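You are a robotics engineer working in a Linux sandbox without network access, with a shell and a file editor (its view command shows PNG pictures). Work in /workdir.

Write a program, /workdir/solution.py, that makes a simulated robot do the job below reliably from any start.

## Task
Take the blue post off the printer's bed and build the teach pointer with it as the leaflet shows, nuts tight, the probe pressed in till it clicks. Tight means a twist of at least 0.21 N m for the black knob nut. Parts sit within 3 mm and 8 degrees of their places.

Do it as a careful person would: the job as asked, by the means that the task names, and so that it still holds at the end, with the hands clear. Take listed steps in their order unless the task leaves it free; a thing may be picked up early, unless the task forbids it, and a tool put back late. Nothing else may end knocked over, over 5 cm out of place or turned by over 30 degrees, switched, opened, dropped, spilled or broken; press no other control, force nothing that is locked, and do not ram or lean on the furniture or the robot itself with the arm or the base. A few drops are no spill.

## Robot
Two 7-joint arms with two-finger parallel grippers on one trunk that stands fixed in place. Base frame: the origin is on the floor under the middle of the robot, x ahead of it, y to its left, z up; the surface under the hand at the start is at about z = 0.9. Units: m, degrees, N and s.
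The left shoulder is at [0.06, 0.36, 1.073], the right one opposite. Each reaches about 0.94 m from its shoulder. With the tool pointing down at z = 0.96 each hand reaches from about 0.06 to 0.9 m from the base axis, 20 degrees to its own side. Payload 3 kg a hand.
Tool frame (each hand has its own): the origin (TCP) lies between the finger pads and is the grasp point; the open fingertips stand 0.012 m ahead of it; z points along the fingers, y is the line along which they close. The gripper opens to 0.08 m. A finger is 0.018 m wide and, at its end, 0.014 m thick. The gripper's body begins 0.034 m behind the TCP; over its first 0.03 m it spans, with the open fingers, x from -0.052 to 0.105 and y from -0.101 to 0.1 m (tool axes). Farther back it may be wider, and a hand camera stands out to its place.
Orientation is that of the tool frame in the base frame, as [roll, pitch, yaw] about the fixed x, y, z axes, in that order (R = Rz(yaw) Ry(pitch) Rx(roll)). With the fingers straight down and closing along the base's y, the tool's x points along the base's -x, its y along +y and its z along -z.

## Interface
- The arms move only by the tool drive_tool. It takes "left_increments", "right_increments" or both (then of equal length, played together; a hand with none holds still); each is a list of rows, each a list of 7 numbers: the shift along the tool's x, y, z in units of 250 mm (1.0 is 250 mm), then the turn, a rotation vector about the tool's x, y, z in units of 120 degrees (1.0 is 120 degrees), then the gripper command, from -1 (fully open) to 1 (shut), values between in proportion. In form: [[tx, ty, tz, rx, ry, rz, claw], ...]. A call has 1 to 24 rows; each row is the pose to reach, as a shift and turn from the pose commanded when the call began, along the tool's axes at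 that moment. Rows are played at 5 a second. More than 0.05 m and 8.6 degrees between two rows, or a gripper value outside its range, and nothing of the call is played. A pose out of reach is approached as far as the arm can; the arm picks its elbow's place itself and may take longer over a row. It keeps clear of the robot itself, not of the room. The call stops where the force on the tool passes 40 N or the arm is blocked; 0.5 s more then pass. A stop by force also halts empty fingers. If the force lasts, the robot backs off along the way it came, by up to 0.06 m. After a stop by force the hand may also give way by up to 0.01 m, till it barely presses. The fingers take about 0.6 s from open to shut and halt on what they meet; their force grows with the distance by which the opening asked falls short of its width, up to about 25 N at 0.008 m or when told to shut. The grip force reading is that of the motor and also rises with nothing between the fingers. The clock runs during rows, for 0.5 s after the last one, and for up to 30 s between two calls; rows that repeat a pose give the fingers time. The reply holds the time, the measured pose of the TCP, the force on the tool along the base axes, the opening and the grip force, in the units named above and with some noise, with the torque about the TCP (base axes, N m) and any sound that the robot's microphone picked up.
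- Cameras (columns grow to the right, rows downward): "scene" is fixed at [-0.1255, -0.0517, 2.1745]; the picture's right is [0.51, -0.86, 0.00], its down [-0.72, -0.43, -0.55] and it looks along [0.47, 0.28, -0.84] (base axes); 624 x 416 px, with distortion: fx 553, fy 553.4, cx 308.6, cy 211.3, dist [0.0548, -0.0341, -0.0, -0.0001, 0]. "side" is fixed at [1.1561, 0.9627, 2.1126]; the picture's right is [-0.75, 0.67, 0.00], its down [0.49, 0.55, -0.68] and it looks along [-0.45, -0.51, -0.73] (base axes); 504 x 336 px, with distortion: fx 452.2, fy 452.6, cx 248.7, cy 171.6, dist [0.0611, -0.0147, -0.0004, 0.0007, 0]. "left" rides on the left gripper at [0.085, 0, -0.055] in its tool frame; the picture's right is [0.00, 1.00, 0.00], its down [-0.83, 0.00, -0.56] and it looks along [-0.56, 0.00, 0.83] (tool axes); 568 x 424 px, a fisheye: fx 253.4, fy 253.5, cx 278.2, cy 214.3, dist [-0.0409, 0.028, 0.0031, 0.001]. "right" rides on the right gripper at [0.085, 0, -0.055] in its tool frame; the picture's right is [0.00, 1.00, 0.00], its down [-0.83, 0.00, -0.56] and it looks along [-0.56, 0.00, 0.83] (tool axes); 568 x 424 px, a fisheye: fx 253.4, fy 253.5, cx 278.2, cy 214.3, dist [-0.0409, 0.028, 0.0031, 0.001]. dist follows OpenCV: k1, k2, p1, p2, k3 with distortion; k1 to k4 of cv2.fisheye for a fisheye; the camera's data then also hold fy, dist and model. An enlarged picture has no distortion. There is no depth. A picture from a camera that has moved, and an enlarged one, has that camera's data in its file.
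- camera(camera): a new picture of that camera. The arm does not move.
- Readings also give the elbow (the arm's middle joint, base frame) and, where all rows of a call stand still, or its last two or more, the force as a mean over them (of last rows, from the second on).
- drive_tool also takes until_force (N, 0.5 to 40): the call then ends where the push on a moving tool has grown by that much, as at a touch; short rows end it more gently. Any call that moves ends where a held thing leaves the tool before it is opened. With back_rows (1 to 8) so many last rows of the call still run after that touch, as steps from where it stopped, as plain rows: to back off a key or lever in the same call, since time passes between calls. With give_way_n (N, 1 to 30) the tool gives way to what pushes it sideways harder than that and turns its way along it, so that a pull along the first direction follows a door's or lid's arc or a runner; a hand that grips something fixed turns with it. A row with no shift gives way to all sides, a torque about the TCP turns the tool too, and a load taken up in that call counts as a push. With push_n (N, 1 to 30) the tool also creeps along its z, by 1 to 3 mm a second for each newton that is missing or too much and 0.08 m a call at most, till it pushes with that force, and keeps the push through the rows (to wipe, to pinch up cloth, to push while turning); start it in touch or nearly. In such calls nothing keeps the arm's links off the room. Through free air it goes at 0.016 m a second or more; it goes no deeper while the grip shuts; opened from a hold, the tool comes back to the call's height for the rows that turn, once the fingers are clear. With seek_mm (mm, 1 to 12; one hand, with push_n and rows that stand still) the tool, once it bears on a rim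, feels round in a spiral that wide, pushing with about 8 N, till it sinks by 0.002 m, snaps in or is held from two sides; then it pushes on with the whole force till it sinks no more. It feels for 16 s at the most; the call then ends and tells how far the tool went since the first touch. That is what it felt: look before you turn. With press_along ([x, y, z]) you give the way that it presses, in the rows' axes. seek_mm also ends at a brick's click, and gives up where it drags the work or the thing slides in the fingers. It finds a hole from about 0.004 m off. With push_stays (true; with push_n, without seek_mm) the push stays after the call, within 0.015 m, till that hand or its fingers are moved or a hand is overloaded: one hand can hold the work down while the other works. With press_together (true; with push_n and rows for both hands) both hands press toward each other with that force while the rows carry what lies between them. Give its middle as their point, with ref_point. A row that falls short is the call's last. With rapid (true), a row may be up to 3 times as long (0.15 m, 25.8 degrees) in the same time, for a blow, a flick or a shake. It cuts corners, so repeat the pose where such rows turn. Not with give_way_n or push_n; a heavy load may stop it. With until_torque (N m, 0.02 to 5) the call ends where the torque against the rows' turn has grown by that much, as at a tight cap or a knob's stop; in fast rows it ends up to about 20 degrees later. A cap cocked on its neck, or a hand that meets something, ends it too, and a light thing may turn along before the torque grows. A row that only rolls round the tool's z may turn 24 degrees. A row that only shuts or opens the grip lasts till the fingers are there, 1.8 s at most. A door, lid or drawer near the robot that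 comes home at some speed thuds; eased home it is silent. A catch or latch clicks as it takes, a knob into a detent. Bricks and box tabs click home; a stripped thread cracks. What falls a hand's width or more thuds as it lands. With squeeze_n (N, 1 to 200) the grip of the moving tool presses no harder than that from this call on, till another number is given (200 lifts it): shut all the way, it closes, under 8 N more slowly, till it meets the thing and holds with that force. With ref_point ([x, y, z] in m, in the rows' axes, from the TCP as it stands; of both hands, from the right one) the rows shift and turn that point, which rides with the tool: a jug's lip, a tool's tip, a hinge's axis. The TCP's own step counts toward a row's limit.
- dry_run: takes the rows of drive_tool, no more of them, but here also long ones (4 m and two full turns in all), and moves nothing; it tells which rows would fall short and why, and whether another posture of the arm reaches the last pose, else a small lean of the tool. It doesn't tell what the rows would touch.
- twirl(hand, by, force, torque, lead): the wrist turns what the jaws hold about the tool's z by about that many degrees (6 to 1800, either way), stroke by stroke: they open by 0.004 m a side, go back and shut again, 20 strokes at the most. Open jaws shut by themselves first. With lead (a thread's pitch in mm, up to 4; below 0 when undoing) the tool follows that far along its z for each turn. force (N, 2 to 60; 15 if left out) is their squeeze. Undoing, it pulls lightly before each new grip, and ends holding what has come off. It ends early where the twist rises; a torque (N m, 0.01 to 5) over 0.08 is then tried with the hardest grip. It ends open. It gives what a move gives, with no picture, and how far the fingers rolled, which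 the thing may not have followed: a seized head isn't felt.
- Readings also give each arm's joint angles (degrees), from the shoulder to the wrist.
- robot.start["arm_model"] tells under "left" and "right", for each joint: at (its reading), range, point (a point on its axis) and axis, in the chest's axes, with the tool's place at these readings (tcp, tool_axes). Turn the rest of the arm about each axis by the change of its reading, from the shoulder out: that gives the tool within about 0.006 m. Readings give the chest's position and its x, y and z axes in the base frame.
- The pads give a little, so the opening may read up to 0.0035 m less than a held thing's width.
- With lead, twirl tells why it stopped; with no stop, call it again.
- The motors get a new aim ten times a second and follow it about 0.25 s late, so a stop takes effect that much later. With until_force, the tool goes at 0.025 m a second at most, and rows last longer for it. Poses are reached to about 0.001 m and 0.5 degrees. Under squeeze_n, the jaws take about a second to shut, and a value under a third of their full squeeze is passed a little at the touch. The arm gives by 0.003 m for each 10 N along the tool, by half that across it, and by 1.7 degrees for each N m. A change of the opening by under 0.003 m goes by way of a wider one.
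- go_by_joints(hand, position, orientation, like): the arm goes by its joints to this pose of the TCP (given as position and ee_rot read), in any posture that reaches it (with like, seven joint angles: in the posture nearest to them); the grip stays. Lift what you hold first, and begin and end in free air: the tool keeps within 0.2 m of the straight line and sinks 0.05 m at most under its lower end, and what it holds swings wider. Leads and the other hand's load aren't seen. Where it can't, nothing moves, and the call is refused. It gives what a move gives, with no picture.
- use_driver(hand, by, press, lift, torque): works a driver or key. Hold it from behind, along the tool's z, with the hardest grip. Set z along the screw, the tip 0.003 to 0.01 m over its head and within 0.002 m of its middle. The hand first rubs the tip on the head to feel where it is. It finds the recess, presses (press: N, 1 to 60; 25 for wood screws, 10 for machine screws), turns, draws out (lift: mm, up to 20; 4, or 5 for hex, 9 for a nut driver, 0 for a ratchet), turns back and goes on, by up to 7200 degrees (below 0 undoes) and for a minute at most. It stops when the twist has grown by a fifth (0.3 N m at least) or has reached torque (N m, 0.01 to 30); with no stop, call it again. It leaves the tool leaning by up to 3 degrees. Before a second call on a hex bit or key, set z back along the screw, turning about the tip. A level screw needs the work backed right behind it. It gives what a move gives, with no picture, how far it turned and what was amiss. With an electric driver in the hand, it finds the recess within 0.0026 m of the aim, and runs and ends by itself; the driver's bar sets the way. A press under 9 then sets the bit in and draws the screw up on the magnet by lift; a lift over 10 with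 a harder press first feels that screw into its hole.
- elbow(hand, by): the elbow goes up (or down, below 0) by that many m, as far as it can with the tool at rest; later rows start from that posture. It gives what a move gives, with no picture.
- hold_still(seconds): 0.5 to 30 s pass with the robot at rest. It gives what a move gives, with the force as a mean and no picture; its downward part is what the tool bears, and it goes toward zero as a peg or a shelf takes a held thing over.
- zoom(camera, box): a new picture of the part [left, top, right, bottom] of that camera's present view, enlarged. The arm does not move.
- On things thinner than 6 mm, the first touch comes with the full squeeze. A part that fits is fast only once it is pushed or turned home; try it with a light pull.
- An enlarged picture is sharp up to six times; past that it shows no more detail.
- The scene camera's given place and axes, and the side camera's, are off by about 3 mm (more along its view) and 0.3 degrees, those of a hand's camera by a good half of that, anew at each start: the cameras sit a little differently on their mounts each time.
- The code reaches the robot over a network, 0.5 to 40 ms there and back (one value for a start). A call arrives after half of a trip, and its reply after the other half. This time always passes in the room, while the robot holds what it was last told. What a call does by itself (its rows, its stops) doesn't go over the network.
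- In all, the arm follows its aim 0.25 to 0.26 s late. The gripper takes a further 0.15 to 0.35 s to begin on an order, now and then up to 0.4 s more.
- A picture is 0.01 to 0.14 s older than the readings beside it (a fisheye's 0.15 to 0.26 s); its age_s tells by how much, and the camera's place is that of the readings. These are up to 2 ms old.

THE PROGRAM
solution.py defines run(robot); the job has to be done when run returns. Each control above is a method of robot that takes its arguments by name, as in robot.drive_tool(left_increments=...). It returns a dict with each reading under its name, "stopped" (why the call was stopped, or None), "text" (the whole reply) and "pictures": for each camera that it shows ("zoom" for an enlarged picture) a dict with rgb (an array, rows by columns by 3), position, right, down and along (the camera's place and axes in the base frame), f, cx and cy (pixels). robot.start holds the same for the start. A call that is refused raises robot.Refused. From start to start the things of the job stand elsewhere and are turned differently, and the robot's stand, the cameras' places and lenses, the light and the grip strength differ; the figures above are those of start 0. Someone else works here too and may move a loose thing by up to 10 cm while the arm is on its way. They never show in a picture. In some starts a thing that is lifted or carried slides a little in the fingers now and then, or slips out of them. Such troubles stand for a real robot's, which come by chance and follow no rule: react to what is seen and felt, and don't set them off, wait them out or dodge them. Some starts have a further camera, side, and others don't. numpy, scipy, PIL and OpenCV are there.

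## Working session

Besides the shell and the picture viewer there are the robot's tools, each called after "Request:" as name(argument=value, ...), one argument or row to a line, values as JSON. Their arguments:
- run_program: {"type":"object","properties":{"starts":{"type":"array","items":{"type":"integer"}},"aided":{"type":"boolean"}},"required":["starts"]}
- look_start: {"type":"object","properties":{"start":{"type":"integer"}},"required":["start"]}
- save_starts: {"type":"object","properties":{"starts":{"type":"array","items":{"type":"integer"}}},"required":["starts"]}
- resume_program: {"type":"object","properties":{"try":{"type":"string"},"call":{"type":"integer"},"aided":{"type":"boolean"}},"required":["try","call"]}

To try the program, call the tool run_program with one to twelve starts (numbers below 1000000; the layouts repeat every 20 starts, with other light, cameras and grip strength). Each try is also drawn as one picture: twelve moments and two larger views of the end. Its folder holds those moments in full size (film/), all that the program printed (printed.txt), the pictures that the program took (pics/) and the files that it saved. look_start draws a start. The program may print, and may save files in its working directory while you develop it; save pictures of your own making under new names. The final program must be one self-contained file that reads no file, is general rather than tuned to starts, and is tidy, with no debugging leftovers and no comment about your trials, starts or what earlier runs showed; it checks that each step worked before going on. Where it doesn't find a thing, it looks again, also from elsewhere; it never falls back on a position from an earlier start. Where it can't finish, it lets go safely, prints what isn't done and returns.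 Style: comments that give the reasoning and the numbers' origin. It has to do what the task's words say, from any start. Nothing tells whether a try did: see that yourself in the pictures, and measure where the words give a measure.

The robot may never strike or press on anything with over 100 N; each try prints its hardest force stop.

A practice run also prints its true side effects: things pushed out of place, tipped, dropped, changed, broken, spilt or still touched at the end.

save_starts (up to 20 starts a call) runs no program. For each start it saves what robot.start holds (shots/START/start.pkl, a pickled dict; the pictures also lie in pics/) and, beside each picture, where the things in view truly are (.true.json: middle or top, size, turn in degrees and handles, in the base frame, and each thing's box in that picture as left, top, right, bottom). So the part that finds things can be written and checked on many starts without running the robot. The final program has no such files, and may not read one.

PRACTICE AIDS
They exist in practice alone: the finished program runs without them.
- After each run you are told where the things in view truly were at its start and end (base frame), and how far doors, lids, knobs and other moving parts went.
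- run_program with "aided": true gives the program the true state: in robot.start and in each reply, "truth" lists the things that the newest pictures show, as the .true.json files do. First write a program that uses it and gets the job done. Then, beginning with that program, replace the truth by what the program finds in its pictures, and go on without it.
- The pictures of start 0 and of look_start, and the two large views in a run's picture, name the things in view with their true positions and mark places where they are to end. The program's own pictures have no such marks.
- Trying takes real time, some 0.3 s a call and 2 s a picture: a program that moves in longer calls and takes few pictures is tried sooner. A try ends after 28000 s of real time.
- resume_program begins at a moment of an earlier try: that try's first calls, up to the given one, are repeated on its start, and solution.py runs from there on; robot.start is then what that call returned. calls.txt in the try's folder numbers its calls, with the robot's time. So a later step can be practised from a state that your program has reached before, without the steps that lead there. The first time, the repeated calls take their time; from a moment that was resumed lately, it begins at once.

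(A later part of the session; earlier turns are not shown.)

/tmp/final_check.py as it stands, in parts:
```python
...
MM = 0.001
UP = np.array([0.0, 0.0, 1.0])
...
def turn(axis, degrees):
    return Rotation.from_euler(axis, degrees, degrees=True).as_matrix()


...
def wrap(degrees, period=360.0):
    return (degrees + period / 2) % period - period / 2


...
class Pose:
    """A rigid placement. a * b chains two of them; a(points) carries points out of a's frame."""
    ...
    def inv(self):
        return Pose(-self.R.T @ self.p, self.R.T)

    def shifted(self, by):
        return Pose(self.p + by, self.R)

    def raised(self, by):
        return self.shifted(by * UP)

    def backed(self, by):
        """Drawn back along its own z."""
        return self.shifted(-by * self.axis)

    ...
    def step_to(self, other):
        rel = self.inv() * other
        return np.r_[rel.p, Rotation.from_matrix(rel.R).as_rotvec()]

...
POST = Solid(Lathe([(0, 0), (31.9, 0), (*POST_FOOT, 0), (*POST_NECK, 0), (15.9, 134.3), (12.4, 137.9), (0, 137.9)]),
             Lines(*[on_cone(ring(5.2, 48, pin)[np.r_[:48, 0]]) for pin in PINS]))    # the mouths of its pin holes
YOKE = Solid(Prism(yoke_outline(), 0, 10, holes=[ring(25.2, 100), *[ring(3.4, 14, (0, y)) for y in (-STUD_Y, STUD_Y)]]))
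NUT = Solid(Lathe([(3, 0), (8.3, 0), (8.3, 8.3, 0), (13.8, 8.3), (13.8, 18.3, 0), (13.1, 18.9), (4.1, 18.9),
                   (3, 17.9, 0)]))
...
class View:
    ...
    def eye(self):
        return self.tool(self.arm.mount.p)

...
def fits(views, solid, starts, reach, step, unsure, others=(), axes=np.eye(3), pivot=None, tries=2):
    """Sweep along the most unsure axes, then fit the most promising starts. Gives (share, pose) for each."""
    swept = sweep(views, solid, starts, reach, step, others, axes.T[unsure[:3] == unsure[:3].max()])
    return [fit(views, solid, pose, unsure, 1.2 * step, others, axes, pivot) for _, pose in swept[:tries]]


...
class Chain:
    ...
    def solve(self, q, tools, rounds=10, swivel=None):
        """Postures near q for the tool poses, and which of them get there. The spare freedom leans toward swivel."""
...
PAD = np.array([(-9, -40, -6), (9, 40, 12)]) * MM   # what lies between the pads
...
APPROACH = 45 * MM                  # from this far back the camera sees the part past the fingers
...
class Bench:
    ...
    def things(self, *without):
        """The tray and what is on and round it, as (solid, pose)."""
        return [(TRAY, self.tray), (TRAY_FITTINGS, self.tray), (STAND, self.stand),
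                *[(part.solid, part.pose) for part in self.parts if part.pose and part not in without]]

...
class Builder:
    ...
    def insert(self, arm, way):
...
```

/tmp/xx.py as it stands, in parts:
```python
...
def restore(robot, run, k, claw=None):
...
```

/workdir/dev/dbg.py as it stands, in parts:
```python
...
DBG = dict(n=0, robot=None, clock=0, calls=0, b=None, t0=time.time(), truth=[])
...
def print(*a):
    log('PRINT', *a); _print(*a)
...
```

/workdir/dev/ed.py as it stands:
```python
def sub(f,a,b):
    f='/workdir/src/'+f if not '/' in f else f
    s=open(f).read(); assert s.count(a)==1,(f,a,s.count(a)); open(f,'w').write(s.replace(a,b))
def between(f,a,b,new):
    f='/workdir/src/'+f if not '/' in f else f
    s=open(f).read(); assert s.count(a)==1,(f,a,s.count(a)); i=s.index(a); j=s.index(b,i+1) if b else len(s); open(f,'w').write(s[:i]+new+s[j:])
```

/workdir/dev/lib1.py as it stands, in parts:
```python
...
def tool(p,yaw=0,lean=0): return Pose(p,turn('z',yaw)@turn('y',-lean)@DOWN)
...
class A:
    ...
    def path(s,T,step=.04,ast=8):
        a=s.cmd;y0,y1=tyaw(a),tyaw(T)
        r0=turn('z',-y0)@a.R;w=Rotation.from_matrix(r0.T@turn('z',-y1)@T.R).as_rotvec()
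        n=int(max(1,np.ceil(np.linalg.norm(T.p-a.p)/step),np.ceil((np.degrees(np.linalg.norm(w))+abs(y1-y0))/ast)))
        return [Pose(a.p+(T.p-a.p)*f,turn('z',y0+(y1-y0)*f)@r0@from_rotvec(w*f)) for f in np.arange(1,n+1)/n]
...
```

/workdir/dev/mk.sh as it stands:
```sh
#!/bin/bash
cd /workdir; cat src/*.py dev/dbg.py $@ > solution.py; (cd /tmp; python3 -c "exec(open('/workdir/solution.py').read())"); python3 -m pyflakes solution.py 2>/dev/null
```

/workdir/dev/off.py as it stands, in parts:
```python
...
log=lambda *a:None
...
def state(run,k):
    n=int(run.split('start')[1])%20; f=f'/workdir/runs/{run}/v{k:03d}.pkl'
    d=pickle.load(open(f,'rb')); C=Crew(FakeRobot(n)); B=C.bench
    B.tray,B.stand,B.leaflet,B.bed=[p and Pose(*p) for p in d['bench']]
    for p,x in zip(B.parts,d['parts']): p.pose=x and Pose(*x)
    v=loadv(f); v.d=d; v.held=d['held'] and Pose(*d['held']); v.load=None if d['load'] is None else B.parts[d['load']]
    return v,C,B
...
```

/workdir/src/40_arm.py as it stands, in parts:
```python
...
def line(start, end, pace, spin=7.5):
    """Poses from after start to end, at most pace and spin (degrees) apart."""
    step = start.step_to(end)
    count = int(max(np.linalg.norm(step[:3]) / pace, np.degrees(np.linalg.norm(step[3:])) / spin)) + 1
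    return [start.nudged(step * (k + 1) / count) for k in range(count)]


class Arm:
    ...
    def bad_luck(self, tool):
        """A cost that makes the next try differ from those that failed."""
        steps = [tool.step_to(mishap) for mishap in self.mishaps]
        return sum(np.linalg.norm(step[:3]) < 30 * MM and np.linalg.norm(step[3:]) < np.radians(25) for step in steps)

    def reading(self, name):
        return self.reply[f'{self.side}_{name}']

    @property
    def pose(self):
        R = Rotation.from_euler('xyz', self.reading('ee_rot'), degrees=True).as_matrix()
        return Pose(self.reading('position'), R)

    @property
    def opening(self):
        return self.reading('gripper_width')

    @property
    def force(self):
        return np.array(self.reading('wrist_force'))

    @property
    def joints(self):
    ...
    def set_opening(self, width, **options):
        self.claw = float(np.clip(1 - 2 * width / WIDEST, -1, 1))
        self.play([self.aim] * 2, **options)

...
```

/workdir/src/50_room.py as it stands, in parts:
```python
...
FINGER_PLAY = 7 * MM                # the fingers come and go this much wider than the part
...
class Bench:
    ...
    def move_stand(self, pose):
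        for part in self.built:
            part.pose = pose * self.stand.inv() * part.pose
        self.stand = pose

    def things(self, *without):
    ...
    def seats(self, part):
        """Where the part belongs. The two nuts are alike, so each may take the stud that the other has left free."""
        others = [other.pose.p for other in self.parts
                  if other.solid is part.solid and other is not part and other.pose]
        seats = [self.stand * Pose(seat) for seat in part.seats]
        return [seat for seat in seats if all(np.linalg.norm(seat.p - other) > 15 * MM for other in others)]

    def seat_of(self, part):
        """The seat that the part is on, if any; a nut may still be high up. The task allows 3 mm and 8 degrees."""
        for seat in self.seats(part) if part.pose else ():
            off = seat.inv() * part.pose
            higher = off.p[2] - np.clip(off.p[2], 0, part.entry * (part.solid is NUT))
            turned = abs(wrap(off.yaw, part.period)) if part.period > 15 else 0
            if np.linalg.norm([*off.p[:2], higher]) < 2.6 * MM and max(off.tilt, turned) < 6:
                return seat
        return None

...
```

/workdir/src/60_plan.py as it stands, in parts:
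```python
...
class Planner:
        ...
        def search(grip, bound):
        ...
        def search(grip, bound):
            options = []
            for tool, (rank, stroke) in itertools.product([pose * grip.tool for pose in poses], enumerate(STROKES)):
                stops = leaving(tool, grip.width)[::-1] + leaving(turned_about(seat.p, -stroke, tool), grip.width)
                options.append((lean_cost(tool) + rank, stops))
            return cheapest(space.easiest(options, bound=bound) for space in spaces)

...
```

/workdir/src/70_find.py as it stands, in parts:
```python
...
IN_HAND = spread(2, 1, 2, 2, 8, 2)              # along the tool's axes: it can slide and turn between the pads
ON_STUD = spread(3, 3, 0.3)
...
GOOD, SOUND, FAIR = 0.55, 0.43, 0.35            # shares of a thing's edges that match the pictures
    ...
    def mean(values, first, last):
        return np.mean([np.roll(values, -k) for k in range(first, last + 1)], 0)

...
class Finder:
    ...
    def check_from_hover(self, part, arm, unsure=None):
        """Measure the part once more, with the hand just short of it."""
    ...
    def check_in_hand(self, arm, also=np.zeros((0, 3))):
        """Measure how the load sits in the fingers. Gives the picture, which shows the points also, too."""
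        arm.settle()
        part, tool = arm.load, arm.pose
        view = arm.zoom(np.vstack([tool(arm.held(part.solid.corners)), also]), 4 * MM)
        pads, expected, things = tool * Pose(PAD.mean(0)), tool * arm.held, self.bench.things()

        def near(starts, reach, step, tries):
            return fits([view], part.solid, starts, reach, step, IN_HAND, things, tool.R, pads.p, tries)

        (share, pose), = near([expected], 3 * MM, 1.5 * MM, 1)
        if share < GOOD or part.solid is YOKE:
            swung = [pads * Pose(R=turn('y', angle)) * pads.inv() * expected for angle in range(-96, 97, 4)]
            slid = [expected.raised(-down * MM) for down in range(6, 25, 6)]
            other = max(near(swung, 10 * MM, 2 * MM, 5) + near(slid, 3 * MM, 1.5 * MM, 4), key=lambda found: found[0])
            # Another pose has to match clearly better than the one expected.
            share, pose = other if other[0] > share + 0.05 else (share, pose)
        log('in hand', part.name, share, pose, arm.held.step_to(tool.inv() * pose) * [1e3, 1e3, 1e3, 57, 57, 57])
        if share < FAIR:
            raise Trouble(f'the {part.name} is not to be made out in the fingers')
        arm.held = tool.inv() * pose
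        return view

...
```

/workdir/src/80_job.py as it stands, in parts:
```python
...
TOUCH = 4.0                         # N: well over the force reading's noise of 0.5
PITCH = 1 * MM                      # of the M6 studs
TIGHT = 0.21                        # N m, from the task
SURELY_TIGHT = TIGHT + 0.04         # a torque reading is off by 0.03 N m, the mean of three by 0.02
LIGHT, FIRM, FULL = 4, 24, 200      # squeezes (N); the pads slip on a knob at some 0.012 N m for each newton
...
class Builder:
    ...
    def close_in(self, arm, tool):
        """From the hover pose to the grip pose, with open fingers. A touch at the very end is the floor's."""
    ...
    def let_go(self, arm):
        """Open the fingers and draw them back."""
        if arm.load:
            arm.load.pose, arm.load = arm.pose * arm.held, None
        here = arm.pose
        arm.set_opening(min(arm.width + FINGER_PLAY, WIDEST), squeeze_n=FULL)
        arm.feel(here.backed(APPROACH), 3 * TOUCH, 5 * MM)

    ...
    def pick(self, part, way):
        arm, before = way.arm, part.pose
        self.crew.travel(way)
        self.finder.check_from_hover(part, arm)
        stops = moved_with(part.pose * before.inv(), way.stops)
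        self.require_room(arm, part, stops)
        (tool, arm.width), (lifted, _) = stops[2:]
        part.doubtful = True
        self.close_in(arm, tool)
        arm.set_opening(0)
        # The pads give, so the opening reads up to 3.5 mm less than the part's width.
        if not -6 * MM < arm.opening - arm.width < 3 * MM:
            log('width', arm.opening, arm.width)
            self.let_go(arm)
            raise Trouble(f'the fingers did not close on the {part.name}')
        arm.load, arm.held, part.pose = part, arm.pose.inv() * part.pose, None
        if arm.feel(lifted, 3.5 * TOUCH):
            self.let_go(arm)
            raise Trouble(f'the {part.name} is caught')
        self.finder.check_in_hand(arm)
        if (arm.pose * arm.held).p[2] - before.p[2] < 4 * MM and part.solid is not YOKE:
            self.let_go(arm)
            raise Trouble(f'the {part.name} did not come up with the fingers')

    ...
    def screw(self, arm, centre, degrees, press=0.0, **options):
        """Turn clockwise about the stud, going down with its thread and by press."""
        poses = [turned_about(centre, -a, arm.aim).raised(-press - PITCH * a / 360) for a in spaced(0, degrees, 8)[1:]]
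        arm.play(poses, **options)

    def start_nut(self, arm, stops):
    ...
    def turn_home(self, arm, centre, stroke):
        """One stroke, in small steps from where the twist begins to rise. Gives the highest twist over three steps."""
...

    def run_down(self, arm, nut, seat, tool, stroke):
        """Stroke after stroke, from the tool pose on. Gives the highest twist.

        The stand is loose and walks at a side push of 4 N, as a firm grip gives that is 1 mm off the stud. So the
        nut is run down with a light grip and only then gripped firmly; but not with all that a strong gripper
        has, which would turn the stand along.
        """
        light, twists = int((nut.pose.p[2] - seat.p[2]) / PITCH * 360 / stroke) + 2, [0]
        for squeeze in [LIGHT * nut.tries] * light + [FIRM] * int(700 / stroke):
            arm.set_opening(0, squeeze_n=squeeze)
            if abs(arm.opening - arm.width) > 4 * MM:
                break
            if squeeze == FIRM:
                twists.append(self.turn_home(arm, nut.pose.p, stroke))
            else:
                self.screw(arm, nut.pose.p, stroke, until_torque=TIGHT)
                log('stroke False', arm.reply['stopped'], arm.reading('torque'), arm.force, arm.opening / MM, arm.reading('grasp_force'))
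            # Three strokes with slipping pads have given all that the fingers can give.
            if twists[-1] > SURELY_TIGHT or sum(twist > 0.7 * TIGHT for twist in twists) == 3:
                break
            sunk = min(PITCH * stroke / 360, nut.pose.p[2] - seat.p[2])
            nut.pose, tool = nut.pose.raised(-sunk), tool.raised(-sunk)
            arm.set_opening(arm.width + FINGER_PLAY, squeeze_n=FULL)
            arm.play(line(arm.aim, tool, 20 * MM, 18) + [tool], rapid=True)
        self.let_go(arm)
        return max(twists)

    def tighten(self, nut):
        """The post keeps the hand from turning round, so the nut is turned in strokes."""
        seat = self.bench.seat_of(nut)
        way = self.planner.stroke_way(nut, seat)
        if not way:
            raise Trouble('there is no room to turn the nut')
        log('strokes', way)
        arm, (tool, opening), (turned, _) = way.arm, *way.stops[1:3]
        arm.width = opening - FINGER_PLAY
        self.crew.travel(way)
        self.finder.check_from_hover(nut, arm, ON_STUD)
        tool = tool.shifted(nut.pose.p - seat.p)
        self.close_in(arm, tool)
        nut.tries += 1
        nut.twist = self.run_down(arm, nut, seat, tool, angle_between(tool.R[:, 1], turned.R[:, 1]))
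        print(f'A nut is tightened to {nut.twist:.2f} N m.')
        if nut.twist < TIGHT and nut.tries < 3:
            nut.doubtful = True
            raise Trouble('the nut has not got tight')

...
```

```bash
cd /workdir && nproc && cat > /tmp/t.py <<'E'
exec(open('/workdir/dev/off.py').read())
import re
from multiprocessing import Pool
def job(a):
    run,k=a
    v,C,B=state(run,k); part=v.load; tool=v.tool; pads=tool*Pose(PAD.mean(0)); things=B.things(); expected=tool*v.held
    near=lambda s,r,st,t: fits([v],part.solid,s,r,st,IN_HAND,things,tool.R,pads.p,t)
    best=lambda F:max(F,key=lambda f:f[0])
    a=best(near([expected],3*MM,1.5*MM,1))
    sw=best(near([pads*Pose(R=turn('y',x))*pads.inv()*expected for x in range(-96,97,4)],10*MM,2*MM,5))
    sl=best(near([expected.raised(-d*MM) for d in range(6,25,6)],3*MM,1.5*MM,4))
    d=lambda f:'%.2f %s'%(f[0],(v.held.step_to(tool.inv()*f[1])*[1e3,1e3,1e3,57,57,57]).round(0).astype(int).tolist())
    o=best([sw,sl])
    far=np.linalg.norm(o[1](part.solid.corners)-a[1](part.solid.corners),axis=1).max()>2*MM
    if o[0]>a[0]-0.02 and far: return '%s %d %s | %s | sw %s | sl %s'%(run,k,part.name,d(a),d(sw),d(sl))
J=[]
for f in sorted(glob.glob('/workdir/runs/04[03]_*/log.txt')):
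    for l in open(f):
        m=re.search(r'c\d+ v(\d+) .*in hand',l)
        if m: J.append((f.split('/')[3],int(m[1])))
print(len(J))
with Pool(4) as P:
    for r in P.imap(job,J):
        if r: print(r,flush=True)
E
OMP_NUM_THREADS=1 timeout 560 python /tmp/t.py
```

```text
2
658
040_start100 59 knob nut | 0.62 [-1, 0, 1, 0, 3, 0] | sw 0.69 [-2, 0, 0, 1, 5, 0] | sl 0.53 [1, -1, 3, 1, 3, 0]
040_start100 60 knob nut | 0.54 [0, 0, 0, 1, 1, 0] | sw 0.63 [2, 0, 2, 1, 3, 0] | sl 0.58 [2, 0, 3, 1, 2, 0]
040_start100 64 knob nut | 0.54 [0, 0, 1, 1, 2, 0] | sw 0.61 [1, 0, 2, -1, -4, 0] | sl 0.47 [3, -1, 3, 0, 1, 0]
040_start100 65 knob nut | 0.57 [0, 0, 0, 0, 0, 0] | sw 0.59 [-2, 1, 0, 2, 7, 0] | sl 0.50 [3, -1, 4, 0, 0, 0]
040_start100 89 guard | 0.92 [1, 1, -1, 0, 0, 0] | sw 0.92 [1, 1, 0, 0, 0, 0] | sl 0.55 [4, 2, -3, 1, -2, 0]
040_start101 23 blue post | 0.57 [0, 1, -1, -1, 0, 0] | sw 0.30 [-1, 4, -1, 10, 2, 1] | sl 0.56 [0, 2, -1, 0, 0, 0]
040_start101 34 yoke | 0.18 [0, 2, -3, 1, 0, 0] | sw 0.98 [0, 0, -7, 8, 0, 0] | sl 0.24 [0, -3, -16, 0, 0, 0]
040_start101 35 yoke | 0.12 [0, 2, -4, 0, 0, 0] | sw 0.84 [0, 2, -23, 22, 0, 0] | sl 0.22 [0, -1, -15, 0, 0, 0]
040_start101 36 yoke | 0.83 [0, 0, 0, 1, 0, 0] | sw 0.90 [0, -11, -1, -3, 0, 0] | sl 0.49 [0, 3, -12, 1, 0, 0]
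040_start101 37 yoke | 0.85 [0, -2, 0, 0, 0, 0] | sw 0.83 [0, -7, 0, 0, 0, 0] | sl 0.85 [0, 1, -10, 0, 0, 0]
040_start101 55 yoke | 0.06 [0, 3, 1, 0, 0, 0] | sw 0.76 [0, 2, -24, 24, 1, 0] | sl 0.19 [2, 3, -9, 0, 1, -1]
040_start101 56 yoke | 0.55 [0, 0, 1, 0, 0, 0] | sw 0.56 [0, 0, 1, 0, 0, 0] | sl 0.90 [0, -5, -10, -2, 0, 0]
040_start101 101 probe | 0.74 [-1, 0, -1, 1, 0, 0] | sw 0.73 [-1, -1, 0, -2, 3, 0] | sl 0.69 [-2, -1, -2, 1, -1, 0]
040_start102 24 blue post | 0.66 [0, 0, 0, 0, -1, 1] | sw 0.72 [-1, 0, 0, 0, 2, 0] | sl 0.65 [0, 0, 0, 0, 0, 1]
040_start103 38 yoke | 0.30 [0, 3, -3, 0, 0, 0] | sw 0.95 [0, -3, -3, 4, 0, 0] | sl 0.25 [0, -1, -4, 0, 0, 0]
040_start103 88 probe | 0.59 [0, 0, 0, 0, 0, 0] | sw 0.70 [0, 1, 2, -2, 0, 0] | sl 0.49 [-1, -2, -2, 2, 0, 0]
040_start104 24 blue post | 0.65 [0, 0, 1, -1, 0, 0] | sw 0.68 [0, -2, 0, -3, 0, 0] | sl 0.66 [0, -1, 0, 0, 0, -1]
040_start104 67 probe | 0.51 [0, 0, -2, 1, 2, 0] | sw 0.59 [-1, 2, 2, -2, -2, 0] | sl 0.35 [1, -1, -3, 2, 2, 0]
040_start104 68 probe | 0.60 [0, 0, -1, 1, 2, 0] | sw 0.59 [0, 0, 0, 0, 0, 0] | sl 0.45 [1, -1, -3, 3, 2, 0]
040_start105 38 yoke | 0.21 [-1, -3, 1, -1, 1, 0] | sw 0.93 [0, 10, -41, 29, 0, 0] | sl 0.31 [0, -4, -14, 1, 0, 0]
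040_start105 40 yoke | 0.59 [0, 0, 3, 1, 0, 0] | sw 0.67 [0, -6, 6, 0, 0, 0] | sl 0.35 [0, 1, -8, -1, 0, 0]
040_start105 46 knob nut | 0.47 [-2, 1, 0, 1, 4, 0] | sw 0.58 [-4, 1, -1, 2, 4, 0] | sl 0.55 [-4, 1, -1, 1, 4, 0]
040_start105 47 knob nut | 0.58 [0, 0, 0, 1, 1, 0] | sw 0.59 [0, 0, 0, 1, 1, 0] | sl 0.60 [-2, 1, -1, 0, 0, 0]
040_start105 63 knob nut | 0.66 [0, 0, 0, 0, 0, 0] | sw 0.72 [0, 3, -1, 1, 0, 0] | sl 0.73 [0, 2, -1, 1, 0, 0]
040_start105 64 knob nut | 0.68 [0, 0, 0, 0, 0, 0] | sw 0.68 [0, 2, -1, 1, 0, 0] | sl 0.67 [0, 2, -1, 0, 0, 0]
040_start105 80 probe | 0.50 [3, -1, -1, 0, -1, 0] | sw 0.65 [1, 0, 0, -1, -3, 0] | sl 0.50 [3, -1, -2, 0, 0, 0]
040_start106 44 knob nut | 0.71 [0, 0, 0, 0, 0, 0] | sw 0.71 [2, -1, -1, 0, 0, 0] | sl 0.71 [2, -1, -1, 0, 0, 0]
040_start106 45 knob nut | 0.62 [0, 0, 0, 0, 0, 0] | sw 0.61 [0, 0, 0, 0, 0, 0] | sl 0.65 [2, -1, -1, 0, 0, 0]
040_start106 52 knob nut | 0.71 [2, 0, 0, 0, 0, 0] | sw 0.70 [4, 0, 0, 0, -1, 0] | sl 0.42 [0, 0, -2, 0, 5, 0]
040_start106 70 probe | 0.74 [-1, 0, 0, 1, 1, 0] | sw 0.76 [-1, 1, 2, -3, -3, 0] | sl 0.66 [0, -1, -2, 2, 3, 0]
040_start109 61 probe | 0.70 [-1, 0, 0, 0, 2, 0] | sw 0.72 [0, 0, -2, 0, 4, 0] | sl 0.66 [1, 0, -2, 0, 4, 0]
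040_start109 62 probe | 0.61 [3, 0, -1, 0, -2, 0] | sw 0.74 [2, 0, 0, 0, -4, 0] | sl 0.54 [4, 0, -2, -1, -1, 0]
040_start110 40 yoke | 0.15 [0, 1, -4, 1, 0, 0] | sw 0.90 [0, -2, -7, 7, 0, 0] | sl 0.27 [0, -1, -15, 0, 0, 0]
040_start110 42 yoke | 0.92 [1, -3, 2, 0, 0, 0] | sw 0.93 [0, -5, 1, 0, 0, 0] | sl 0.28 [0, -2, -9, 0, 0, 0]
040_start110 49 knob nut | 0.68 [0, 0, 0, 0, 0, 0] | sw 0.72 [3, 0, -1, 0, -1, 0] | sl 0.69 [2, 0, -1, 0, -1, 0]
040_start110 57 knob nut | 0.58 [0, 0, 0, 0, 0, 0] | sw 0.70 [-5, 4, -1, 1, 1, 0] | sl 0.52 [-2, 1, -1, 0, 0, 0]
040_start110 76 probe | 0.63 [1, 0, 0, 0, -2, 0] | sw 0.75 [0, 0, 2, 0, -4, 0] | sl 0.58 [2, 0, -2, 0, 2, 0]
040_start113 23 blue post | 0.70 [-1, 0, 0, 0, 0, 0] | sw 0.69 [-1, 1, 1, 1, 2, -1] | sl 0.66 [0, 0, -1, 0, 1, 0]
040_start113 38 knob nut | 0.69 [-2, 1, -1, 0, 1, 0] | sw 0.71 [0, -1, 0, 0, 0, 0] | sl 0.65 [-3, 2, -3, 1, 1, 0]
040_start113 41 knob nut | 0.68 [-2, 3, 0, 0, 0, 0] | sw 0.68 [0, 0, 0, 0, 0, 0] | sl 0.35 [0, 1, -2, -2, -1, 0]
040_start113 70 probe | 0.73 [1, 0, 0, -1, -1, 0] | sw 0.73 [1, 0, 0, -1, -1, 0] | sl 0.73 [2, -2, -2, 0, 1, 0]
040_start113 71 probe | 0.45 [0, 0, -1, 2, 2, 0] | sw 0.62 [-1, 1, 2, -2, -2, 0] | sl 0.44 [1, -1, -3, 3, 2, 0]
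040_start113 73 probe | 0.71 [0, 0, 0, 1, 1, 0] | sw 0.82 [0, 0, -2, 3, 3, 0] | sl 0.68 [1, -1, -3, 3, 3, 0]
040_start114 41 yoke | 0.17 [0, -3, 0, -1, 0, 0] | sw 0.97 [0, 2, -8, -8, 0, 0] | sl 0.21 [0, 3, -9, 0, 0, 0]
040_start114 42 yoke | 0.08 [0, 4, -1, 1, 0, 0] | sw 0.80 [0, 2, -18, -14, 0, 0] | sl 0.31 [0, -2, -10, 0, 0, 0]
040_start114 43 yoke | 0.81 [0, 0, 0, 0, 0, 0] | sw 0.80 [0, 2, -2, -5, 0, 0] | sl 0.80 [0, 0, -10, 0, 0, 0]
040_start114 72 probe | 0.60 [1, 0, 0, 0, -2, 0] | sw 0.71 [0, 0, 2, 0, -4, 0] | sl 0.53 [2, 0, -2, 0, 2, 0]
043_start120 41 knob nut | 0.78 [0, 1, 0, 0, 0, 0] | sw 0.79 [0, 3, -1, 1, 0, 0] | sl 0.44 [0, 0, -2, -5, 0, 0]
043_start120 52 knob nut | 0.53 [-1, 0, 1, 0, 1, 0] | sw 0.82 [4, -1, 0, -6, -23, 0] | sl 0.38 [-2, 1, -4, 0, 0, 0]
043_start120 56 knob nut | 0.63 [0, 0, 0, 0, 0, 0] | sw 0.64 [0, 0, 0, 0, 0, 0] | sl 0.70 [-2, 1, -1, 0, 0, 0]
043_start120 71 probe | 0.69 [0, 0, 0, 0, 1, 0] | sw 0.71 [0, 0, 0, 0, 1, 0] | sl 0.71 [1, 0, -2, 1, 3, 0]
043_start121 26 blue post | 0.41 [0, 0, -3, 0, 0, 0] | sw 0.50 [17, 9, -9, 6, -13, 0] | sl 0.68 [-4, -3, -17, -1, 1, 0]
043_start121 27 blue post | 0.55 [-3, -2, -1, -1, 0, 0] | sw 0.64 [-22, -12, -1, -8, 15, 0] | sl 0.48 [-2, -1, -1, -1, 1, 1]
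043_start121 57 knob nut | 0.76 [-1, 0, 2, 0, 0, 0] | sw 0.77 [0, 1, 0, 1, -1, 0] | sl 0.56 [1, 2, -3, 2, -1, 0]
043_start121 67 collar | 0.41 [0, 0, -3, 0, 0, 0] | sw 0.64 [-1, 1, -6, 1, 1, 0] | sl 0.52 [-2, 2, -9, 0, 0, 0]
043_start121 75 probe | 0.73 [0, 1, 0, 1, 0, 0] | sw 0.81 [-1, 1, 2, -1, -1, 0] | sl 0.71 [0, -1, -2, 3, 2, 0]
043_start122 38 knob nut | 0.66 [-2, -1, 3, -1, 2, 0] | sw 0.76 [0, 0, 0, 0, 1, 0] | sl 0.69 [1, 0, -2, 0, -2, 0]
043_start122 39 knob nut | 0.75 [1, 0, 0, 1, -2, 0] | sw 0.75 [1, 0, 0, 1, -2, 0] | sl 0.75 [3, 1, -3, 1, -4, 0]
043_start122 41 knob nut | 0.65 [-2, -1, -1, 0, 1, 0] | sw 0.68 [-6, -2, -2, -1, 2, 0] | sl 0.65 [-2, -1, -1, 0, 1, 0]
043_start122 42 knob nut | 0.65 [0, 0, 0, 0, 0, 0] | sw 0.66 [0, 0, 0, 0, 0, 0] | sl 0.69 [-3, -1, -1, 0, 1, 0]
043_start122 49 knob nut | 0.72 [0, 0, 2, 0, -1, 0] | sw 0.79 [0, 0, 0, 0, -1, 0] | sl 0.61 [1, 0, -2, 0, 0, 0]
043_start122 65 probe | 0.59 [-1, 0, 0, 0, 1, 0] | sw 0.68 [0, 0, -2, 2, -4, 0] | sl 0.67 [-1, -1, -3, 2, -3, 0]
043_start127 27 pin adapter | 0.77 [0, 0, 0, 0, 0, 0] | sw 0.78 [0, -1, 1, -2, -1, 0] | sl 0.70 [0, 1, -1, 0, 0, 0]
043_start127 59 knob nut | 0.55 [-2, -1, -2, 0, 0, 0] | sw 0.68 [2, 1, -1, 1, -1, 0] | sl 0.59 [-1, -1, -2, 0, 0, 0]
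043_start127 74 collar | 0.39 [1, 0, -3, -1, -1, 0] | sw 0.70 [0, 0, -14, 0, 0, 0] | sl 0.71 [0, 0, -14, 0, 0, 0]
043_start127 92 probe | 0.64 [2, 1, 0, 0, -1, 0] | sw 0.74 [2, 1, 2, -1, 3, 0] | sl 0.55 [0, 0, -2, 1, -3, 0]
043_start128 24 blue post | 0.71 [0, 0, -1, 1, 1, -1] | sw 0.79 [0, 0, 0, 0, 0, -1] | sl 0.70 [0, 0, -1, 0, 0, -1]
043_start128 49 knob nut | 0.64 [4, 1, -1, 0, -2, 0] | sw 0.64 [5, 1, -1, 1, -4, 0] | sl 0.34 [0, 0, -2, -1, 6, 0]
043_start128 84 probe | 0.67 [-1, 0, 0, 0, 1, 0] | sw 0.68 [-1, 0, 0, 0, 1, 0] | sl 0.70 [1, 0, -2, -1, 3, 0]
043_start131 35 yoke | 0.22 [0, 2, -4, 1, 0, 0] | sw 0.91 [0, -6, -14, 13, 0, 0] | sl 0.24 [0, 1, -27, 0, 0, 0]
043_start131 76 probe | 0.70 [0, 0, 0, 0, -1, 0] | sw 0.70 [-2, 0, 4, 0, -9, 0] | sl 0.45 [2, 0, -2, 0, 2, 0]
043_start131 79 guard | 0.84 [-2, 0, 0, 0, 1, 0] | sw 0.88 [-2, 1, -1, -1, -1, 0] | sl 0.68 [-4, 2, -2, 1, 3, 0]
```

```bash
cd /workdir && python - <<'E'
import sys
sys.path.insert(0,'dev')
from ed import *
sub('70_find.py','''        if share < GOOD or part.solid is YOKE:
            swung''','''        if share < GOOD or part.solid in (POST, YOKE):      # long edges match even after a slide along them
            swung''')
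sub('50_room.py','''        for part in self.built:
            part.pose = pose * self.stand.inv() * part.pose
        self.stand = pose
''','''        """All that sits on the stand goes along, a nut that is not yet tight too."""
        for part in [part for part in self.parts if part in self.built or self.seat_of(part) and not part.doubtful]:
            part.pose = pose * self.stand.inv() * part.pose
        self.stand = pose
''')
sub('50_room.py','''        """The seat that the part is on, if any; a nut may still be high up. The task allows 3 mm and 8 degrees."""
        for seat in self.seats(part) if part.pose else ():
            off = seat.inv() * part.pose
            higher = off.p[2] - np.clip(off.p[2], 0, part.entry * (part.solid is NUT))
            turned = abs(wrap(off.yaw, part.period)) if part.period > 15 else 0
            if np.linalg.norm([*off.p[:2], higher]) < 2.6 * MM and max(off.tilt, turned) < 6:
                return seat
''','''        """The seat that the part is on, if any. The task allows 3 mm and 8 degrees.

        A nut may still be high up. And beside its stud it would be 11 mm off, so at half that it is on it, and the
        stand has moved.
        """
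        play, rise = (3 * MM, part.entry) if part.solid is NUT else (0, 0)
        for seat in self.seats(part) if part.pose else ():
            off = seat.inv() * part.pose
            aside, higher = max(np.hypot(*off.p[:2]) - play, 0), off.p[2] - np.clip(off.p[2], 0, rise)
            turned = abs(wrap(off.yaw, part.period)) if part.period > 15 else 0
            if np.hypot(aside, higher) < 2.6 * MM and max(off.tilt, turned) < 6:
                return seat
''')
E
grep -n "seat_of\|move_stand" src/*.py
```

```text
src/50_room.py:128:    def move_stand(self, pose):
src/50_room.py:130:        for part in [part for part in self.parts if part in self.built or self.seat_of(part) and not part.doubtful]:
src/50_room.py:154:    def seat_of(self, part):
src/70_find.py:394:        seated = share > FAIR and bench.seat_of(part) is not None
src/70_find.py:417:                bench.move_stand(pose)
src/80_job.py:168:            bench.move_stand(base)
src/80_job.py:289:        seat = self.bench.seat_of(nut)
src/80_job.py:357:        if not self.bench.seat_of(part):
```

```bash
cd /workdir && python - <<'E'
import sys
sys.path.insert(0,'dev')
from ed import *
sub('50_room.py',"if part in self.built or self.seat_of(part) and not part.doubtful]:","if part in self.built or self.seat_of(part)]:")
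between('80_job.py','''    def run_down(self''','''    def tighten(self''','''    def turn_lightly(self, arm, centre, stroke):
        """One stroke of a nut that runs freely. Gives a shift of the centre toward where the stud is felt to be.

        Turning about a point beside the stud would carry the nut round that point, and the stud holds it back with
        some 2.5 N for each mm. The shift goes half the way, since the arm's own errors are in that force, too.
        """
        stopped = self.screw(arm, centre, stroke, until_torque=TIGHT)
        log('stroke False', arm.reply['stopped'], arm.reading('torque'), arm.force, arm.opening / MM, arm.reading('grasp_force'))
        off = np.linalg.solve(np.eye(2) - turn('z', -stroke)[:2, :2], arm.force[:2] / 2.5 * MM)
        return np.r_[off / 2, 0] * (not stopped)

    def run_down(self, arm, nut, seat, tool, stroke):
        """Stroke after stroke, from the tool pose on. Gives the highest twist.

        The stand is loose and walks at a side push of 4 N, as a firm grip gives that is 1 mm off the stud. So the
        nut is run down with a light grip and only then gripped firmly; but not with all that a strong gripper
        has, which would turn the stand along.
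        """
        light, twists = int((nut.pose.p[2] - seat.p[2]) / PITCH * 360 / stroke) + 2, [0]
        for squeeze in [LIGHT * nut.tries] * light + [FIRM] * int(700 / stroke):
            arm.set_opening(0, squeeze_n=squeeze)
            shift = -min(PITCH * stroke / 360, nut.pose.p[2] - seat.p[2]) * UP
            if not arm.holds:
                break
            if squeeze == FIRM:
                twists.append(self.turn_home(arm, nut.pose.p, stroke))
            else:
                shift += self.turn_lightly(arm, nut.pose.p, stroke)
            # Three strokes with slipping pads have given all that the fingers can give.
            if twists[-1] > SURELY_TIGHT or sum(twist > 0.7 * TIGHT for twist in twists) == 3:
                break
            # With the nut no longer well between them, the fingers would strike it on their way back.
            if not arm.holds or np.hypot(*arm.force[:2]) > 2.5 * TOUCH:
                break
            nut.pose, tool = nut.pose.shifted(shift), tool.shifted(shift)
            arm.set_opening(arm.width + FINGER_PLAY, squeeze_n=FULL)
            arm.play(line(arm.aim, tool, 20 * MM, 18) + [tool], rapid=True)
        self.let_go(arm)
        return max(twists)

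''')
sub('80_job.py','''        """Turn clockwise about the stud, going down with its thread and by press."""''','''        """Turn clockwise about the stud, going down with its thread and by press. Gives why it stopped, if it did."""''')
sub('80_job.py','''        arm.play(poses, **options)
''','''        return arm.play(poses, **options)
''')
sub('40_arm.py','''    @property
    def force(self):''','''    @property
    def holds(self):
        """Whether the fingers are on something of the grip's width. The pads give, so it reads up to 3.5 mm less."""
        return -4.5 * MM < self.opening - self.width < 3 * MM

    @property
    def force(self):''')
sub('80_job.py','''        # The pads give, so the opening reads up to 3.5 mm less than the part's width.
        if not -6 * MM < arm.opening - arm.width < 3 * MM:
''','''        if not arm.holds:
''')
E
grep -h "width\|home" runs/04[03]_*/log.txt | cut -c1-170 | sed -E 's/^\[[^]]*\] //' | head -70
```

```text
home [0.1  0.11 0.15 0.19 0.11 0.18 0.25 0.26 0.28] [-1.8 -3.6 -0.1] 22.100
home [0.16 0.07 0.13 0.15 0.19 0.31 0.27] [-2.9 -2.2  0.4] 21.200
home [0.26 0.29 0.3 ] [-3.6 -1.1  0.1] 23.200
home [0.17 0.24 0.2  0.3  0.34] [0.3 2.5 1.4] 23.300
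home [] [ 0.9 -2.6 -0.3] 19.700
home [0.15 0.29 0.3  0.33] [ 3.2 -1.7 -0.2] 19.000
home [0.25 0.18 0.33] [-1.4 -0.1 -1.4] 19.900
home [0.29 0.27 0.27] [-1.4 -0.1 -0.1] 19.400
home [] [-3.8 -0.8 -0.2] 20.100
home [0.21 0.2  0.14 0.17 0.18 0.3  0.31] [ 0.  -0.5  0.8] 17.900
home [] [-0.6  0.1  0.6] 21.200
home [0.13 0.17 0.09 0.1  0.07 0.11 0.11 0.22 0.27 0.17 0.25 0.18 0.19 0.07 0.09 0.02 0.16 0.13 0.2  0.2  0.21 0.2  0.11 0.09 0.09 0.17 0.23 0.21 0.2
home [0.27 0.28 0.13 0.19 0.08 0.06 0.03 0.08 0.11 0.18 0.3  0.17 0.17 0.05 0.12 0.07 0.03 0.16 0.3  0.23 0.21 0.13 0.13 0.17 0.09 0.03 0.22 0.18 0.2
home [0.23 0.23 0.18 0.06 0.12 0.1  0.02 0.23 0.25 0.25 0.18 0.1  0.13 0.1  0.07 0.   0.21 0.21 0.15 0.22 0.15 0.18 0.09 0.1  0.11 0.26 0.22 0.22 0.2
home [ 0.11  0.09  0.09  0.17  0.12  0.19  0.17  0.13  0.15  0.3   0.22  0.18  0.15  0.16  0.08  0.05 -0.    0.15  0.24  0.3   0.13  0.16  0.14  0.0
home [ 0.2   0.18  0.17  0.16  0.1   0.05  0.04  0.2   0.23  0.22  0.16  0.09  0.11  0.06  0.07 -0.    0.24  0.2   0.14  0.17  0.09] [ 3.8 -0.4 -0.8
home [ 0.17 -0.01  0.19  0.27  0.29] [1.8 1.3 0.3] 21.200
home [ 0.13  0.22  0.15  0.09  0.14  0.11  0.1   0.05  0.18  0.15  0.27  0.21  0.2   0.09  0.2   0.1  -0.04  0.24  0.31] [-5.1  2.8  0.6] 22.000
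home [ 0.19  0.11  0.19  0.13 -0.03  0.16  0.24  0.32  0.23] [-1.7  0.9  1.3] 22.700
home [] [-1.7 -2.2 -0.5] 22.900
home [0.19 0.29 0.15 0.23 0.17 0.13 0.05 0.14 0.17 0.3  0.4 ] [-4.  -3.2 -0.4] 22.400
home [0.11 0.18 0.23 0.25 0.15 0.14 0.11 0.14 0.04 0.09 0.09 0.36 0.2  0.22] [-3.3 -0.8  1.5] 22.200
home [0.11 0.2  0.19 0.23 0.13 0.23 0.24 0.24 0.22 0.2  0.12 0.13 0.05 0.1  0.35 0.25 0.21] [-2.3 -2.4 -3.7] 22.200
home [0.25 0.25 0.23 0.35] [0.1 0.8 0.4] 24.900
home [0.3  0.24 0.4 ] [-3.1 -0.6 -0.1] 25.200
home [0.32 0.27 0.31] [-3.1 -1.3  0.8] 22.100
home [0.3  0.35 0.24] [1.6 0.3 0.6] 22.400
home [0.36 0.3  0.17] [ 1.1 -0.4  0.2] 23.900
home [0.19 0.37 0.24] [-1.8 -0.4  1.3] 24.300
home [0.28 0.22 0.27] [1.4 3.  0.7] 19.300
home [0.36 0.22 0.29] [-4.5 -2.6  0.8] 21.200
home [] [-2.8  1.4  0.2] 23.000
home [] [-5.3 -2.4  0.3] 23.000
home [0.27 0.26 0.22 0.18 0.15 0.14 0.18 0.34 0.33] [-3.3 -1.6  0.9] 22.800
home [0.19 0.22 0.22 0.17 0.37] [ 0.4 -3.  -1.1] 21.700
home [0.37 0.33 0.3 ] [-1.2  1.  -0.9] 21.900
home [0.11 0.25 0.11 0.2  0.2  0.17 0.31 0.25 0.24] [ 0.7  2.1 -0.4] 22.200
home [0.28 0.18 0.29] [-2.8 -2.5  0.5] 20.800
home [0.21 0.25 0.32] [-3.5 -1.5  1.1] 20.600
home [0.16 0.23 0.16 0.21 0.29 0.25] [1.1 1.6 0.7] 20.700
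home [0.23 0.31 0.29] [-2.2 -0.5  1.5] 25.100
home [0.25 0.3  0.23] [-0.3 -1.8  3.1] 24.400
home [0.18 0.16 0.19 0.29 0.2  0.32] [ 1.2  0.3 -0.3] 24.100
home [0.12 0.1  0.19 0.18 0.2  0.26 0.32] [-3.8 -4.4  1.5] 22.400
home [0.11 0.15 0.23 0.3  0.33] [-0.2  0.8  1.2] 22.700
home [0.21 0.36 0.45] [-0.4 -3.7  0.8] 25.000
home [0.19 0.26 0.32] [-3.3 -3.3  1.3] 23.600
home [0.2  0.26 0.32] [-4.4 -4.2  0.4] 20.300
home [0.24 0.17 0.31 0.33] [ 0.5 -0.5  0.7] 21.000
home [0.27 0.27 0.28] [-0.2 -1.9  0.3] 20.200
home [0.36 0.31 0.16] [0.2 3.  1.3] 20.900
home [0.2  0.26 0.29] [0.  0.8 0. ] 21.100
home [0.24 0.33 0.22] [0.  1.2 1.4] 21.200
```

```bash
cd /workdir && python - <<'E'
import sys
sys.path.insert(0,'dev')
from ed import *
between('40_arm.py','''    @property
    def holds(self):''','''    @property
    def force(self):''','')
sub('80_job.py','''        if not arm.holds:
            log('width\'''','''        # The pads give, so the opening reads up to 3.5 mm less than the part's width.
        if not -6 * MM < arm.opening - arm.width < 3 * MM:
            log('width\'''')
between('80_job.py','''        light, twists = int(''','''    def tighten(self''','''        def astray():
            return abs(arm.opening - arm.width) > 4 * MM or np.hypot(*arm.force[:2]) > 2.5 * TOUCH

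        light, twists = int((nut.pose.p[2] - seat.p[2]) / PITCH * 360 / stroke) + 2, [0]
        for squeeze in [LIGHT * nut.tries] * light + [FIRM] * int(700 / stroke):
            arm.set_opening(0, squeeze_n=squeeze)
            if astray():
                break
            shift = -min(PITCH * stroke / 360, nut.pose.p[2] - seat.p[2]) * UP
            if squeeze == FIRM:
                twists.append(self.turn_home(arm, nut.pose.p, stroke))
            else:
                shift += self.turn_lightly(arm, nut.pose.p, stroke)
            # Three strokes with slipping pads have given all that the fingers can give. And with the nut no longer
            # well between them, they would strike it on their way back.
            if twists[-1] > SURELY_TIGHT or sum(twist > 0.7 * TIGHT for twist in twists) == 3 or astray():
                break
            nut.pose, tool = nut.pose.shifted(shift), tool.shifted(shift)
            arm.set_opening(arm.width + FINGER_PLAY, squeeze_n=FULL)
            arm.play(line(arm.aim, tool, 20 * MM, 18) + [tool], rapid=True)
        self.let_go(arm)
        return max(twists)

''')
E
cat > /tmp/x.py <<'E'
@guarded
def run(robot):
    b, arm = restore(robot, '043_start128', 55)
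    B = b.bench; B.built = B.parts[:4]; nut = B.parts[4]
    def tr(tag):
        arm.robot.camera(camera='left')
        T = [t for t in DBG['truth'] if 'nut' in t['name']]
        log(tag, 'nut', nut.pose, [np.round((np.array(t['centre']) - B.stand.p) * 1000, 1).tolist() for t in T])
    seat = B.seat_of(nut)
    tool = arm.pose.backed(-APPROACH)
    arm.width = 28 * MM
    b.finder.check_from_hover(nut, arm, ON_STUD)
    nut.pose = nut.pose.shifted(np.array(ERR) * MM)
    tr('hover')
    tool = tool.shifted(nut.pose.p - seat.p)
    b.close_in(arm, tool)
    tl = b.turn_lightly
    def f(*a):
        s = tl(*a); tr('shift %s' % (s / MM)); return s
    b.turn_lightly = f
    nut.tries = 1
    print(b.run_down(arm, nut, seat, tool, 100))
    tr('end')
ERR = (0, -1.5, 0)
E
cat dev/res.py /tmp/x.py > /tmp/xx.py; sh dev/mk.sh /tmp/xx.py
```

```text
(no output)
```

Request:
resume_program(
  try="043_start128",
  call=387,
  aided=true,
)

```text
start 128: the program ran to its end; ended at 933 s after 122 calls; force stops 0; side effects: none; picture: runs/045_start128/film.png
truly, at the start (base frame, m): blue printed part middle [0.866, 0.01, 1.058], turned -162.0 degrees; pin adapter middle [0.5, 0.22, 0.915], turned -70.0 degrees; clamp yoke middle [0.585, 0.19, 0.919], turned -90.0 degrees; grip collar middle [0.544, -0.121, 0.93], turned 100.0 degrees; nose cap middle [0.495, 0.14, 0.923], turned -90.0 degrees; tip guard middle [0.47, -0.019, 0.927], turned -60.0 degrees; black knob nut middle [0.665, -0.208, 0.909], turned -180.0 degrees; black knob nut middle [0.608, -0.263, 0.909], turned -13.0 degrees; steel probe middle [0.58, -0.175, 0.93], turned -90.0 degrees; stop key middle [0.804, -0.243, 1.061], slid to -0.0 (shut 0.0, open 0.003); print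 key middle [0.804, -0.207, 1.061], slid to -0.0 (shut 0.0, open 0.003); feed key middle [0.804, -0.243, 1.03], slid to -0.0 (shut 0.0, open 0.003); heat key middle [0.804, -0.207, 1.03], slid to -0.0 (shut 0.0, open 0.003); home key middle [0.804, -0.243, 0.999], slid to -0.0 (shut 0.0, open 0.003); bed key middle [0.804, -0.207, 0.999], slid to -0.0 (shut 0.0, open 0.003); head cable chain middle [0.91, 0.109, 1.22], slid to 0.0 (shut 0.0, open 0.055)
truly, at the end (base frame, m): blue printed part middle [0.554, 0.032, 1.011], turned 149.0 degrees; pin adapter middle [0.555, 0.032, 0.941], turned -91.0 degrees; clamp yoke middle [0.554, 0.032, 0.977], turned 89.0 degrees; grip collar middle [0.545, -0.121, 0.93], turned 100.0 degrees; nose cap middle [0.496, 0.14, 0.923], turned -90.0 degrees; tip guard middle [0.471, -0.019, 0.927], turned -61.0 degrees; black knob nut middle [0.555, 0.09, 0.992], turned 92.0 degrees; black knob nut middle [0.553, -0.026, 0.992], turned -29.0 degrees; steel probe middle [0.581, -0.175, 0.93], turned -90.0 degrees; flange stand middle [0.554, 0.032, 0.946], turned -91.0 degrees; pointer kit tray middle [0.541, 0.03, 0.907], turned -90.0 degrees; hex key middle [0.7, 0.14, 0.902], turned -78.0 degrees; printed test cube middle [0.735, 0.31, 0.91], turned 21.0 degrees; pliers middle [0.723, -0.09, 0.908], turned 82.0 degrees; print bed middle [0.895, 0.035, 0.98], slid to 0.17 (shut 0.0, open 0.17); printed gear middle [0.7, 0.4, 0.908], turned -90.0 degrees
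truly, parts that move: stop key slides from 0 (shut) to 3 (open) mm: -0 at the start, -0 to -0 on the way, -0 at the end; print key slides from 0 (shut) to 3 (open) mm: -0 at the start, -0 to -0 on the way, -0 at the end; feed key slides from 0 (shut) to 3 (open) mm: -0 at the start, -0 to -0 on the way, -0 at the end; heat key slides from 0 (shut) to 3 (open) mm: -0 at the start, -0 to -0 on the way, -0 at the end; home key slides from 0 (shut) to 3 (open) mm: -0 at the start, -0 to -0 on the way, -0 at the end; bed key slides from 0 (shut) to 3 (open) mm: -0 at the start, -0 to -0 on the way, -0 at the end; head cable chain slides from 0 (shut) to 55 (open) mm: 0 at the start, 0 to 0 on the way, 0 at the end; print bed slides from 0 (shut) to 170 (open) mm: 170 at the start, 170 to 170 on the way, 170 at the end
0.2728708843821714
```

```bash
cd /workdir && sed -E 's/^\[[^]]*\] //; s/  +/ /g; s/\[ /[/g; s/y-161.3 t0.0//' runs/045_start128/log.txt | paste - - | cut -c1-210
```

```text
hover knob nut 0.557 (5.8 59.3 83.3 ) [3.93 0.72 0.02]	hover nut (5.8 57.8 83.3 ) [[4.8, 60.5, 93.0], [1.8, -55.5, 88.0]]
stroke False None [0.05, 0.03, 0.0] [-6.2 6.3 2.8] 27.100 5.300	shift [-0.09 1.15 0. ] nut (5.8 57.8 83.3 ) [[6.8, 60.5, 93.0], [1.8, -55.5, 88.0]]
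stroke False None [0.04, 0.01, 0.03] [-2.9 2.1 3.6] 27.500 4.000	shift [-0.11 0.45 0. ] nut (5.7 59.0 83.0 ) [[5.8, 60.5, 93.0], [1.8, -55.5, 88.0]]
stroke False None [0.07, 0.02, 0.02] [-3.4 1.9 1.2] 27.500 5.300	shift [-0.18 0.48 0. ] nut (5.6 59.4 82.7 ) [[5.8, 60.5, 92.0], [1.8, -55.5, 88.0]]
stroke False None [0.02, 0.0, -0.05] [-1.4 1.8 0.4] 27.500 5.700	shift [0.01 0.3 0. ] nut (5.4 59.9 82.4 ) [[5.8, 60.5, 92.0], [1.8, -55.5, 88.0]]
stroke False None [0.05, 0.0, -0.03] [-1. 3.3 1.2] 27.400 1.700	shift [0.18 0.41 0. ] nut (5.4 60.2 82.2 ) [[5.8, 60.5, 92.0], [1.8, -55.5, 88.0]]
 ! drive_tool stopped in row 2 (left hand): the held thing left the tool; the commanded pose is now the measured one [] None	stroke False None [0.02, 0.01, 0.0] [0. -0.2 0.7] 27.400 5.100
shift [-0.02 -0.02 0. ] nut (5.6 60.6 81.9 ) [[5.8, 60.5, 92.0], [1.8, -55.5, 88.0]]	stroke False None [0.03, -0.02, -0.01] [-0.5 0.2 0.5] 27.700 5.600
shift [-0.03 0.06 0. ] nut (5.6 60.6 81.6 ) [[5.8, 60.5, 91.0], [1.8, -55.5, 88.0]]	stroke False None [-0.01, 0.02, -0.03] [-1. 0.7 2.9] 27.800 5.200
shift [-0.04 0.15 0. ] nut (5.6 60.7 81.3 ) [[5.8, 60.5, 91.0], [0.8, -55.5, 88.0]]	stroke False None [-0.03, -0.03, 0.01] [2.4 -0.5 2.1] 27.400 2.900
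shift [0.2 -0.25 0. ] nut (5.5 60.8 81.1 ) [[4.8, 60.5, 91.0], [0.8, -55.5, 88.0]]	stroke False None [0.02, -0.01, -0.01] [-1.4 -2.1 2.1] 27.700 6.000
shift [-0.32 -0.09 0. ] nut (5.7 60.6 80.8 ) [[4.8, 60.5, 91.0], [0.8, -55.5, 88.0]]	stroke False None [0.0, 0.04, -0.06] [-0.7 1.1 0.7] 27.800 5.400
shift [0.02 0.17 0. ] nut (5.4 60.5 80.5 ) [[4.8, 60.5, 90.0], [0.8, -55.5, 88.0]]	stroke False None [-0.04, -0.01, -0.03] [-1.2 0.1 -0.2] 27.700 5.000
shift [-0.11 0.11 0. ] nut (5.4 60.6 80.2 ) [[4.8, 60.5, 90.0], [0.8, -55.5, 88.0]]	stroke False None [0.03, 0.02, -0.01] [-1.4 -0.9 3.3] 27.400 4.400
shift [-0.22 0.03 0. ] nut (5.3 60.8 79.9 ) [[4.8, 60.5, 90.0], [0.8, -55.5, 88.0]]	 ! drive_tool stopped in row 2 (left hand): the held thing left the tool; the commanded pose is now the measured one [] None
stroke False None [0.03, -0.02, 0.01] [-0.5 3.3 2.2] 27.400 4.200	shift [0.23 0.37 0. ] nut (5.1 60.8 79.7 ) [[4.8, 60.5, 90.0], [0.8, -55.5, 88.0]]
stroke False None [0.03, -0.01, 0.05] [0. 0.6 0.4] 27.600 5.800	shift [0.05 0.06 0. ] nut (5.3 61.2 79.4 ) [[4.8, 61.5, 89.0], [0.8, -54.5, 88.0]]
stroke False None [0.0, -0.01, 0.0] [-1.4 0.6 0.7] 27.400 3.200	shift [-0.09 0.18 0. ] nut (5.4 61.2 79.1 ) [[4.8, 61.5, 89.0], [0.8, -54.5, 88.0]]
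stroke False None [-0.02, 0.04, -0.01] [-1.8 0.8 2.1] 27.700 4.600	shift [-0.11 0.23 0. ] nut (5.3 61.4 78.8 ) [[4.8, 61.5, 89.0], [0.8, -54.5, 88.0]]
stroke False None [0.0, -0.08, -0.03] [-0.2 0.2 0.1] 28.100 6.300	shift [-0. 0.04 0. ] nut (5.2 61.6 78.6 ) [[4.8, 61.5, 89.0], [0.8, -54.5, 88.0]]
stroke False None [-0.01, 0.0, 0.04] [2.4 -2.3 1.1] 27.400 1.900	shift [0.05 -0.43 0. ] nut (5.2 61.7 78.3 ) [[4.8, 61.5, 88.0], [0.8, -54.5, 88.0]]
stroke False None [0.02, 0.03, 0.03] [-3.4 0.6 1. ] 27.200 5.800	shift [-0.29 0.35 0. ] nut (5.2 61.2 78.0 ) [[4.8, 61.5, 88.0], [0.8, -54.5, 88.0]]
home [] [0.3 0.4 -0.3] 25.500	home [0.1 0.14 0.14 0.24 0.2 0.3 0.32] [0.3 0.1 -1. ] 22.600
PRINT 0.273	end nut (4.9 61.6 78.0 ) [[3.8, 61.5, 88.0], [1.8, -54.5, 88.0]]
```

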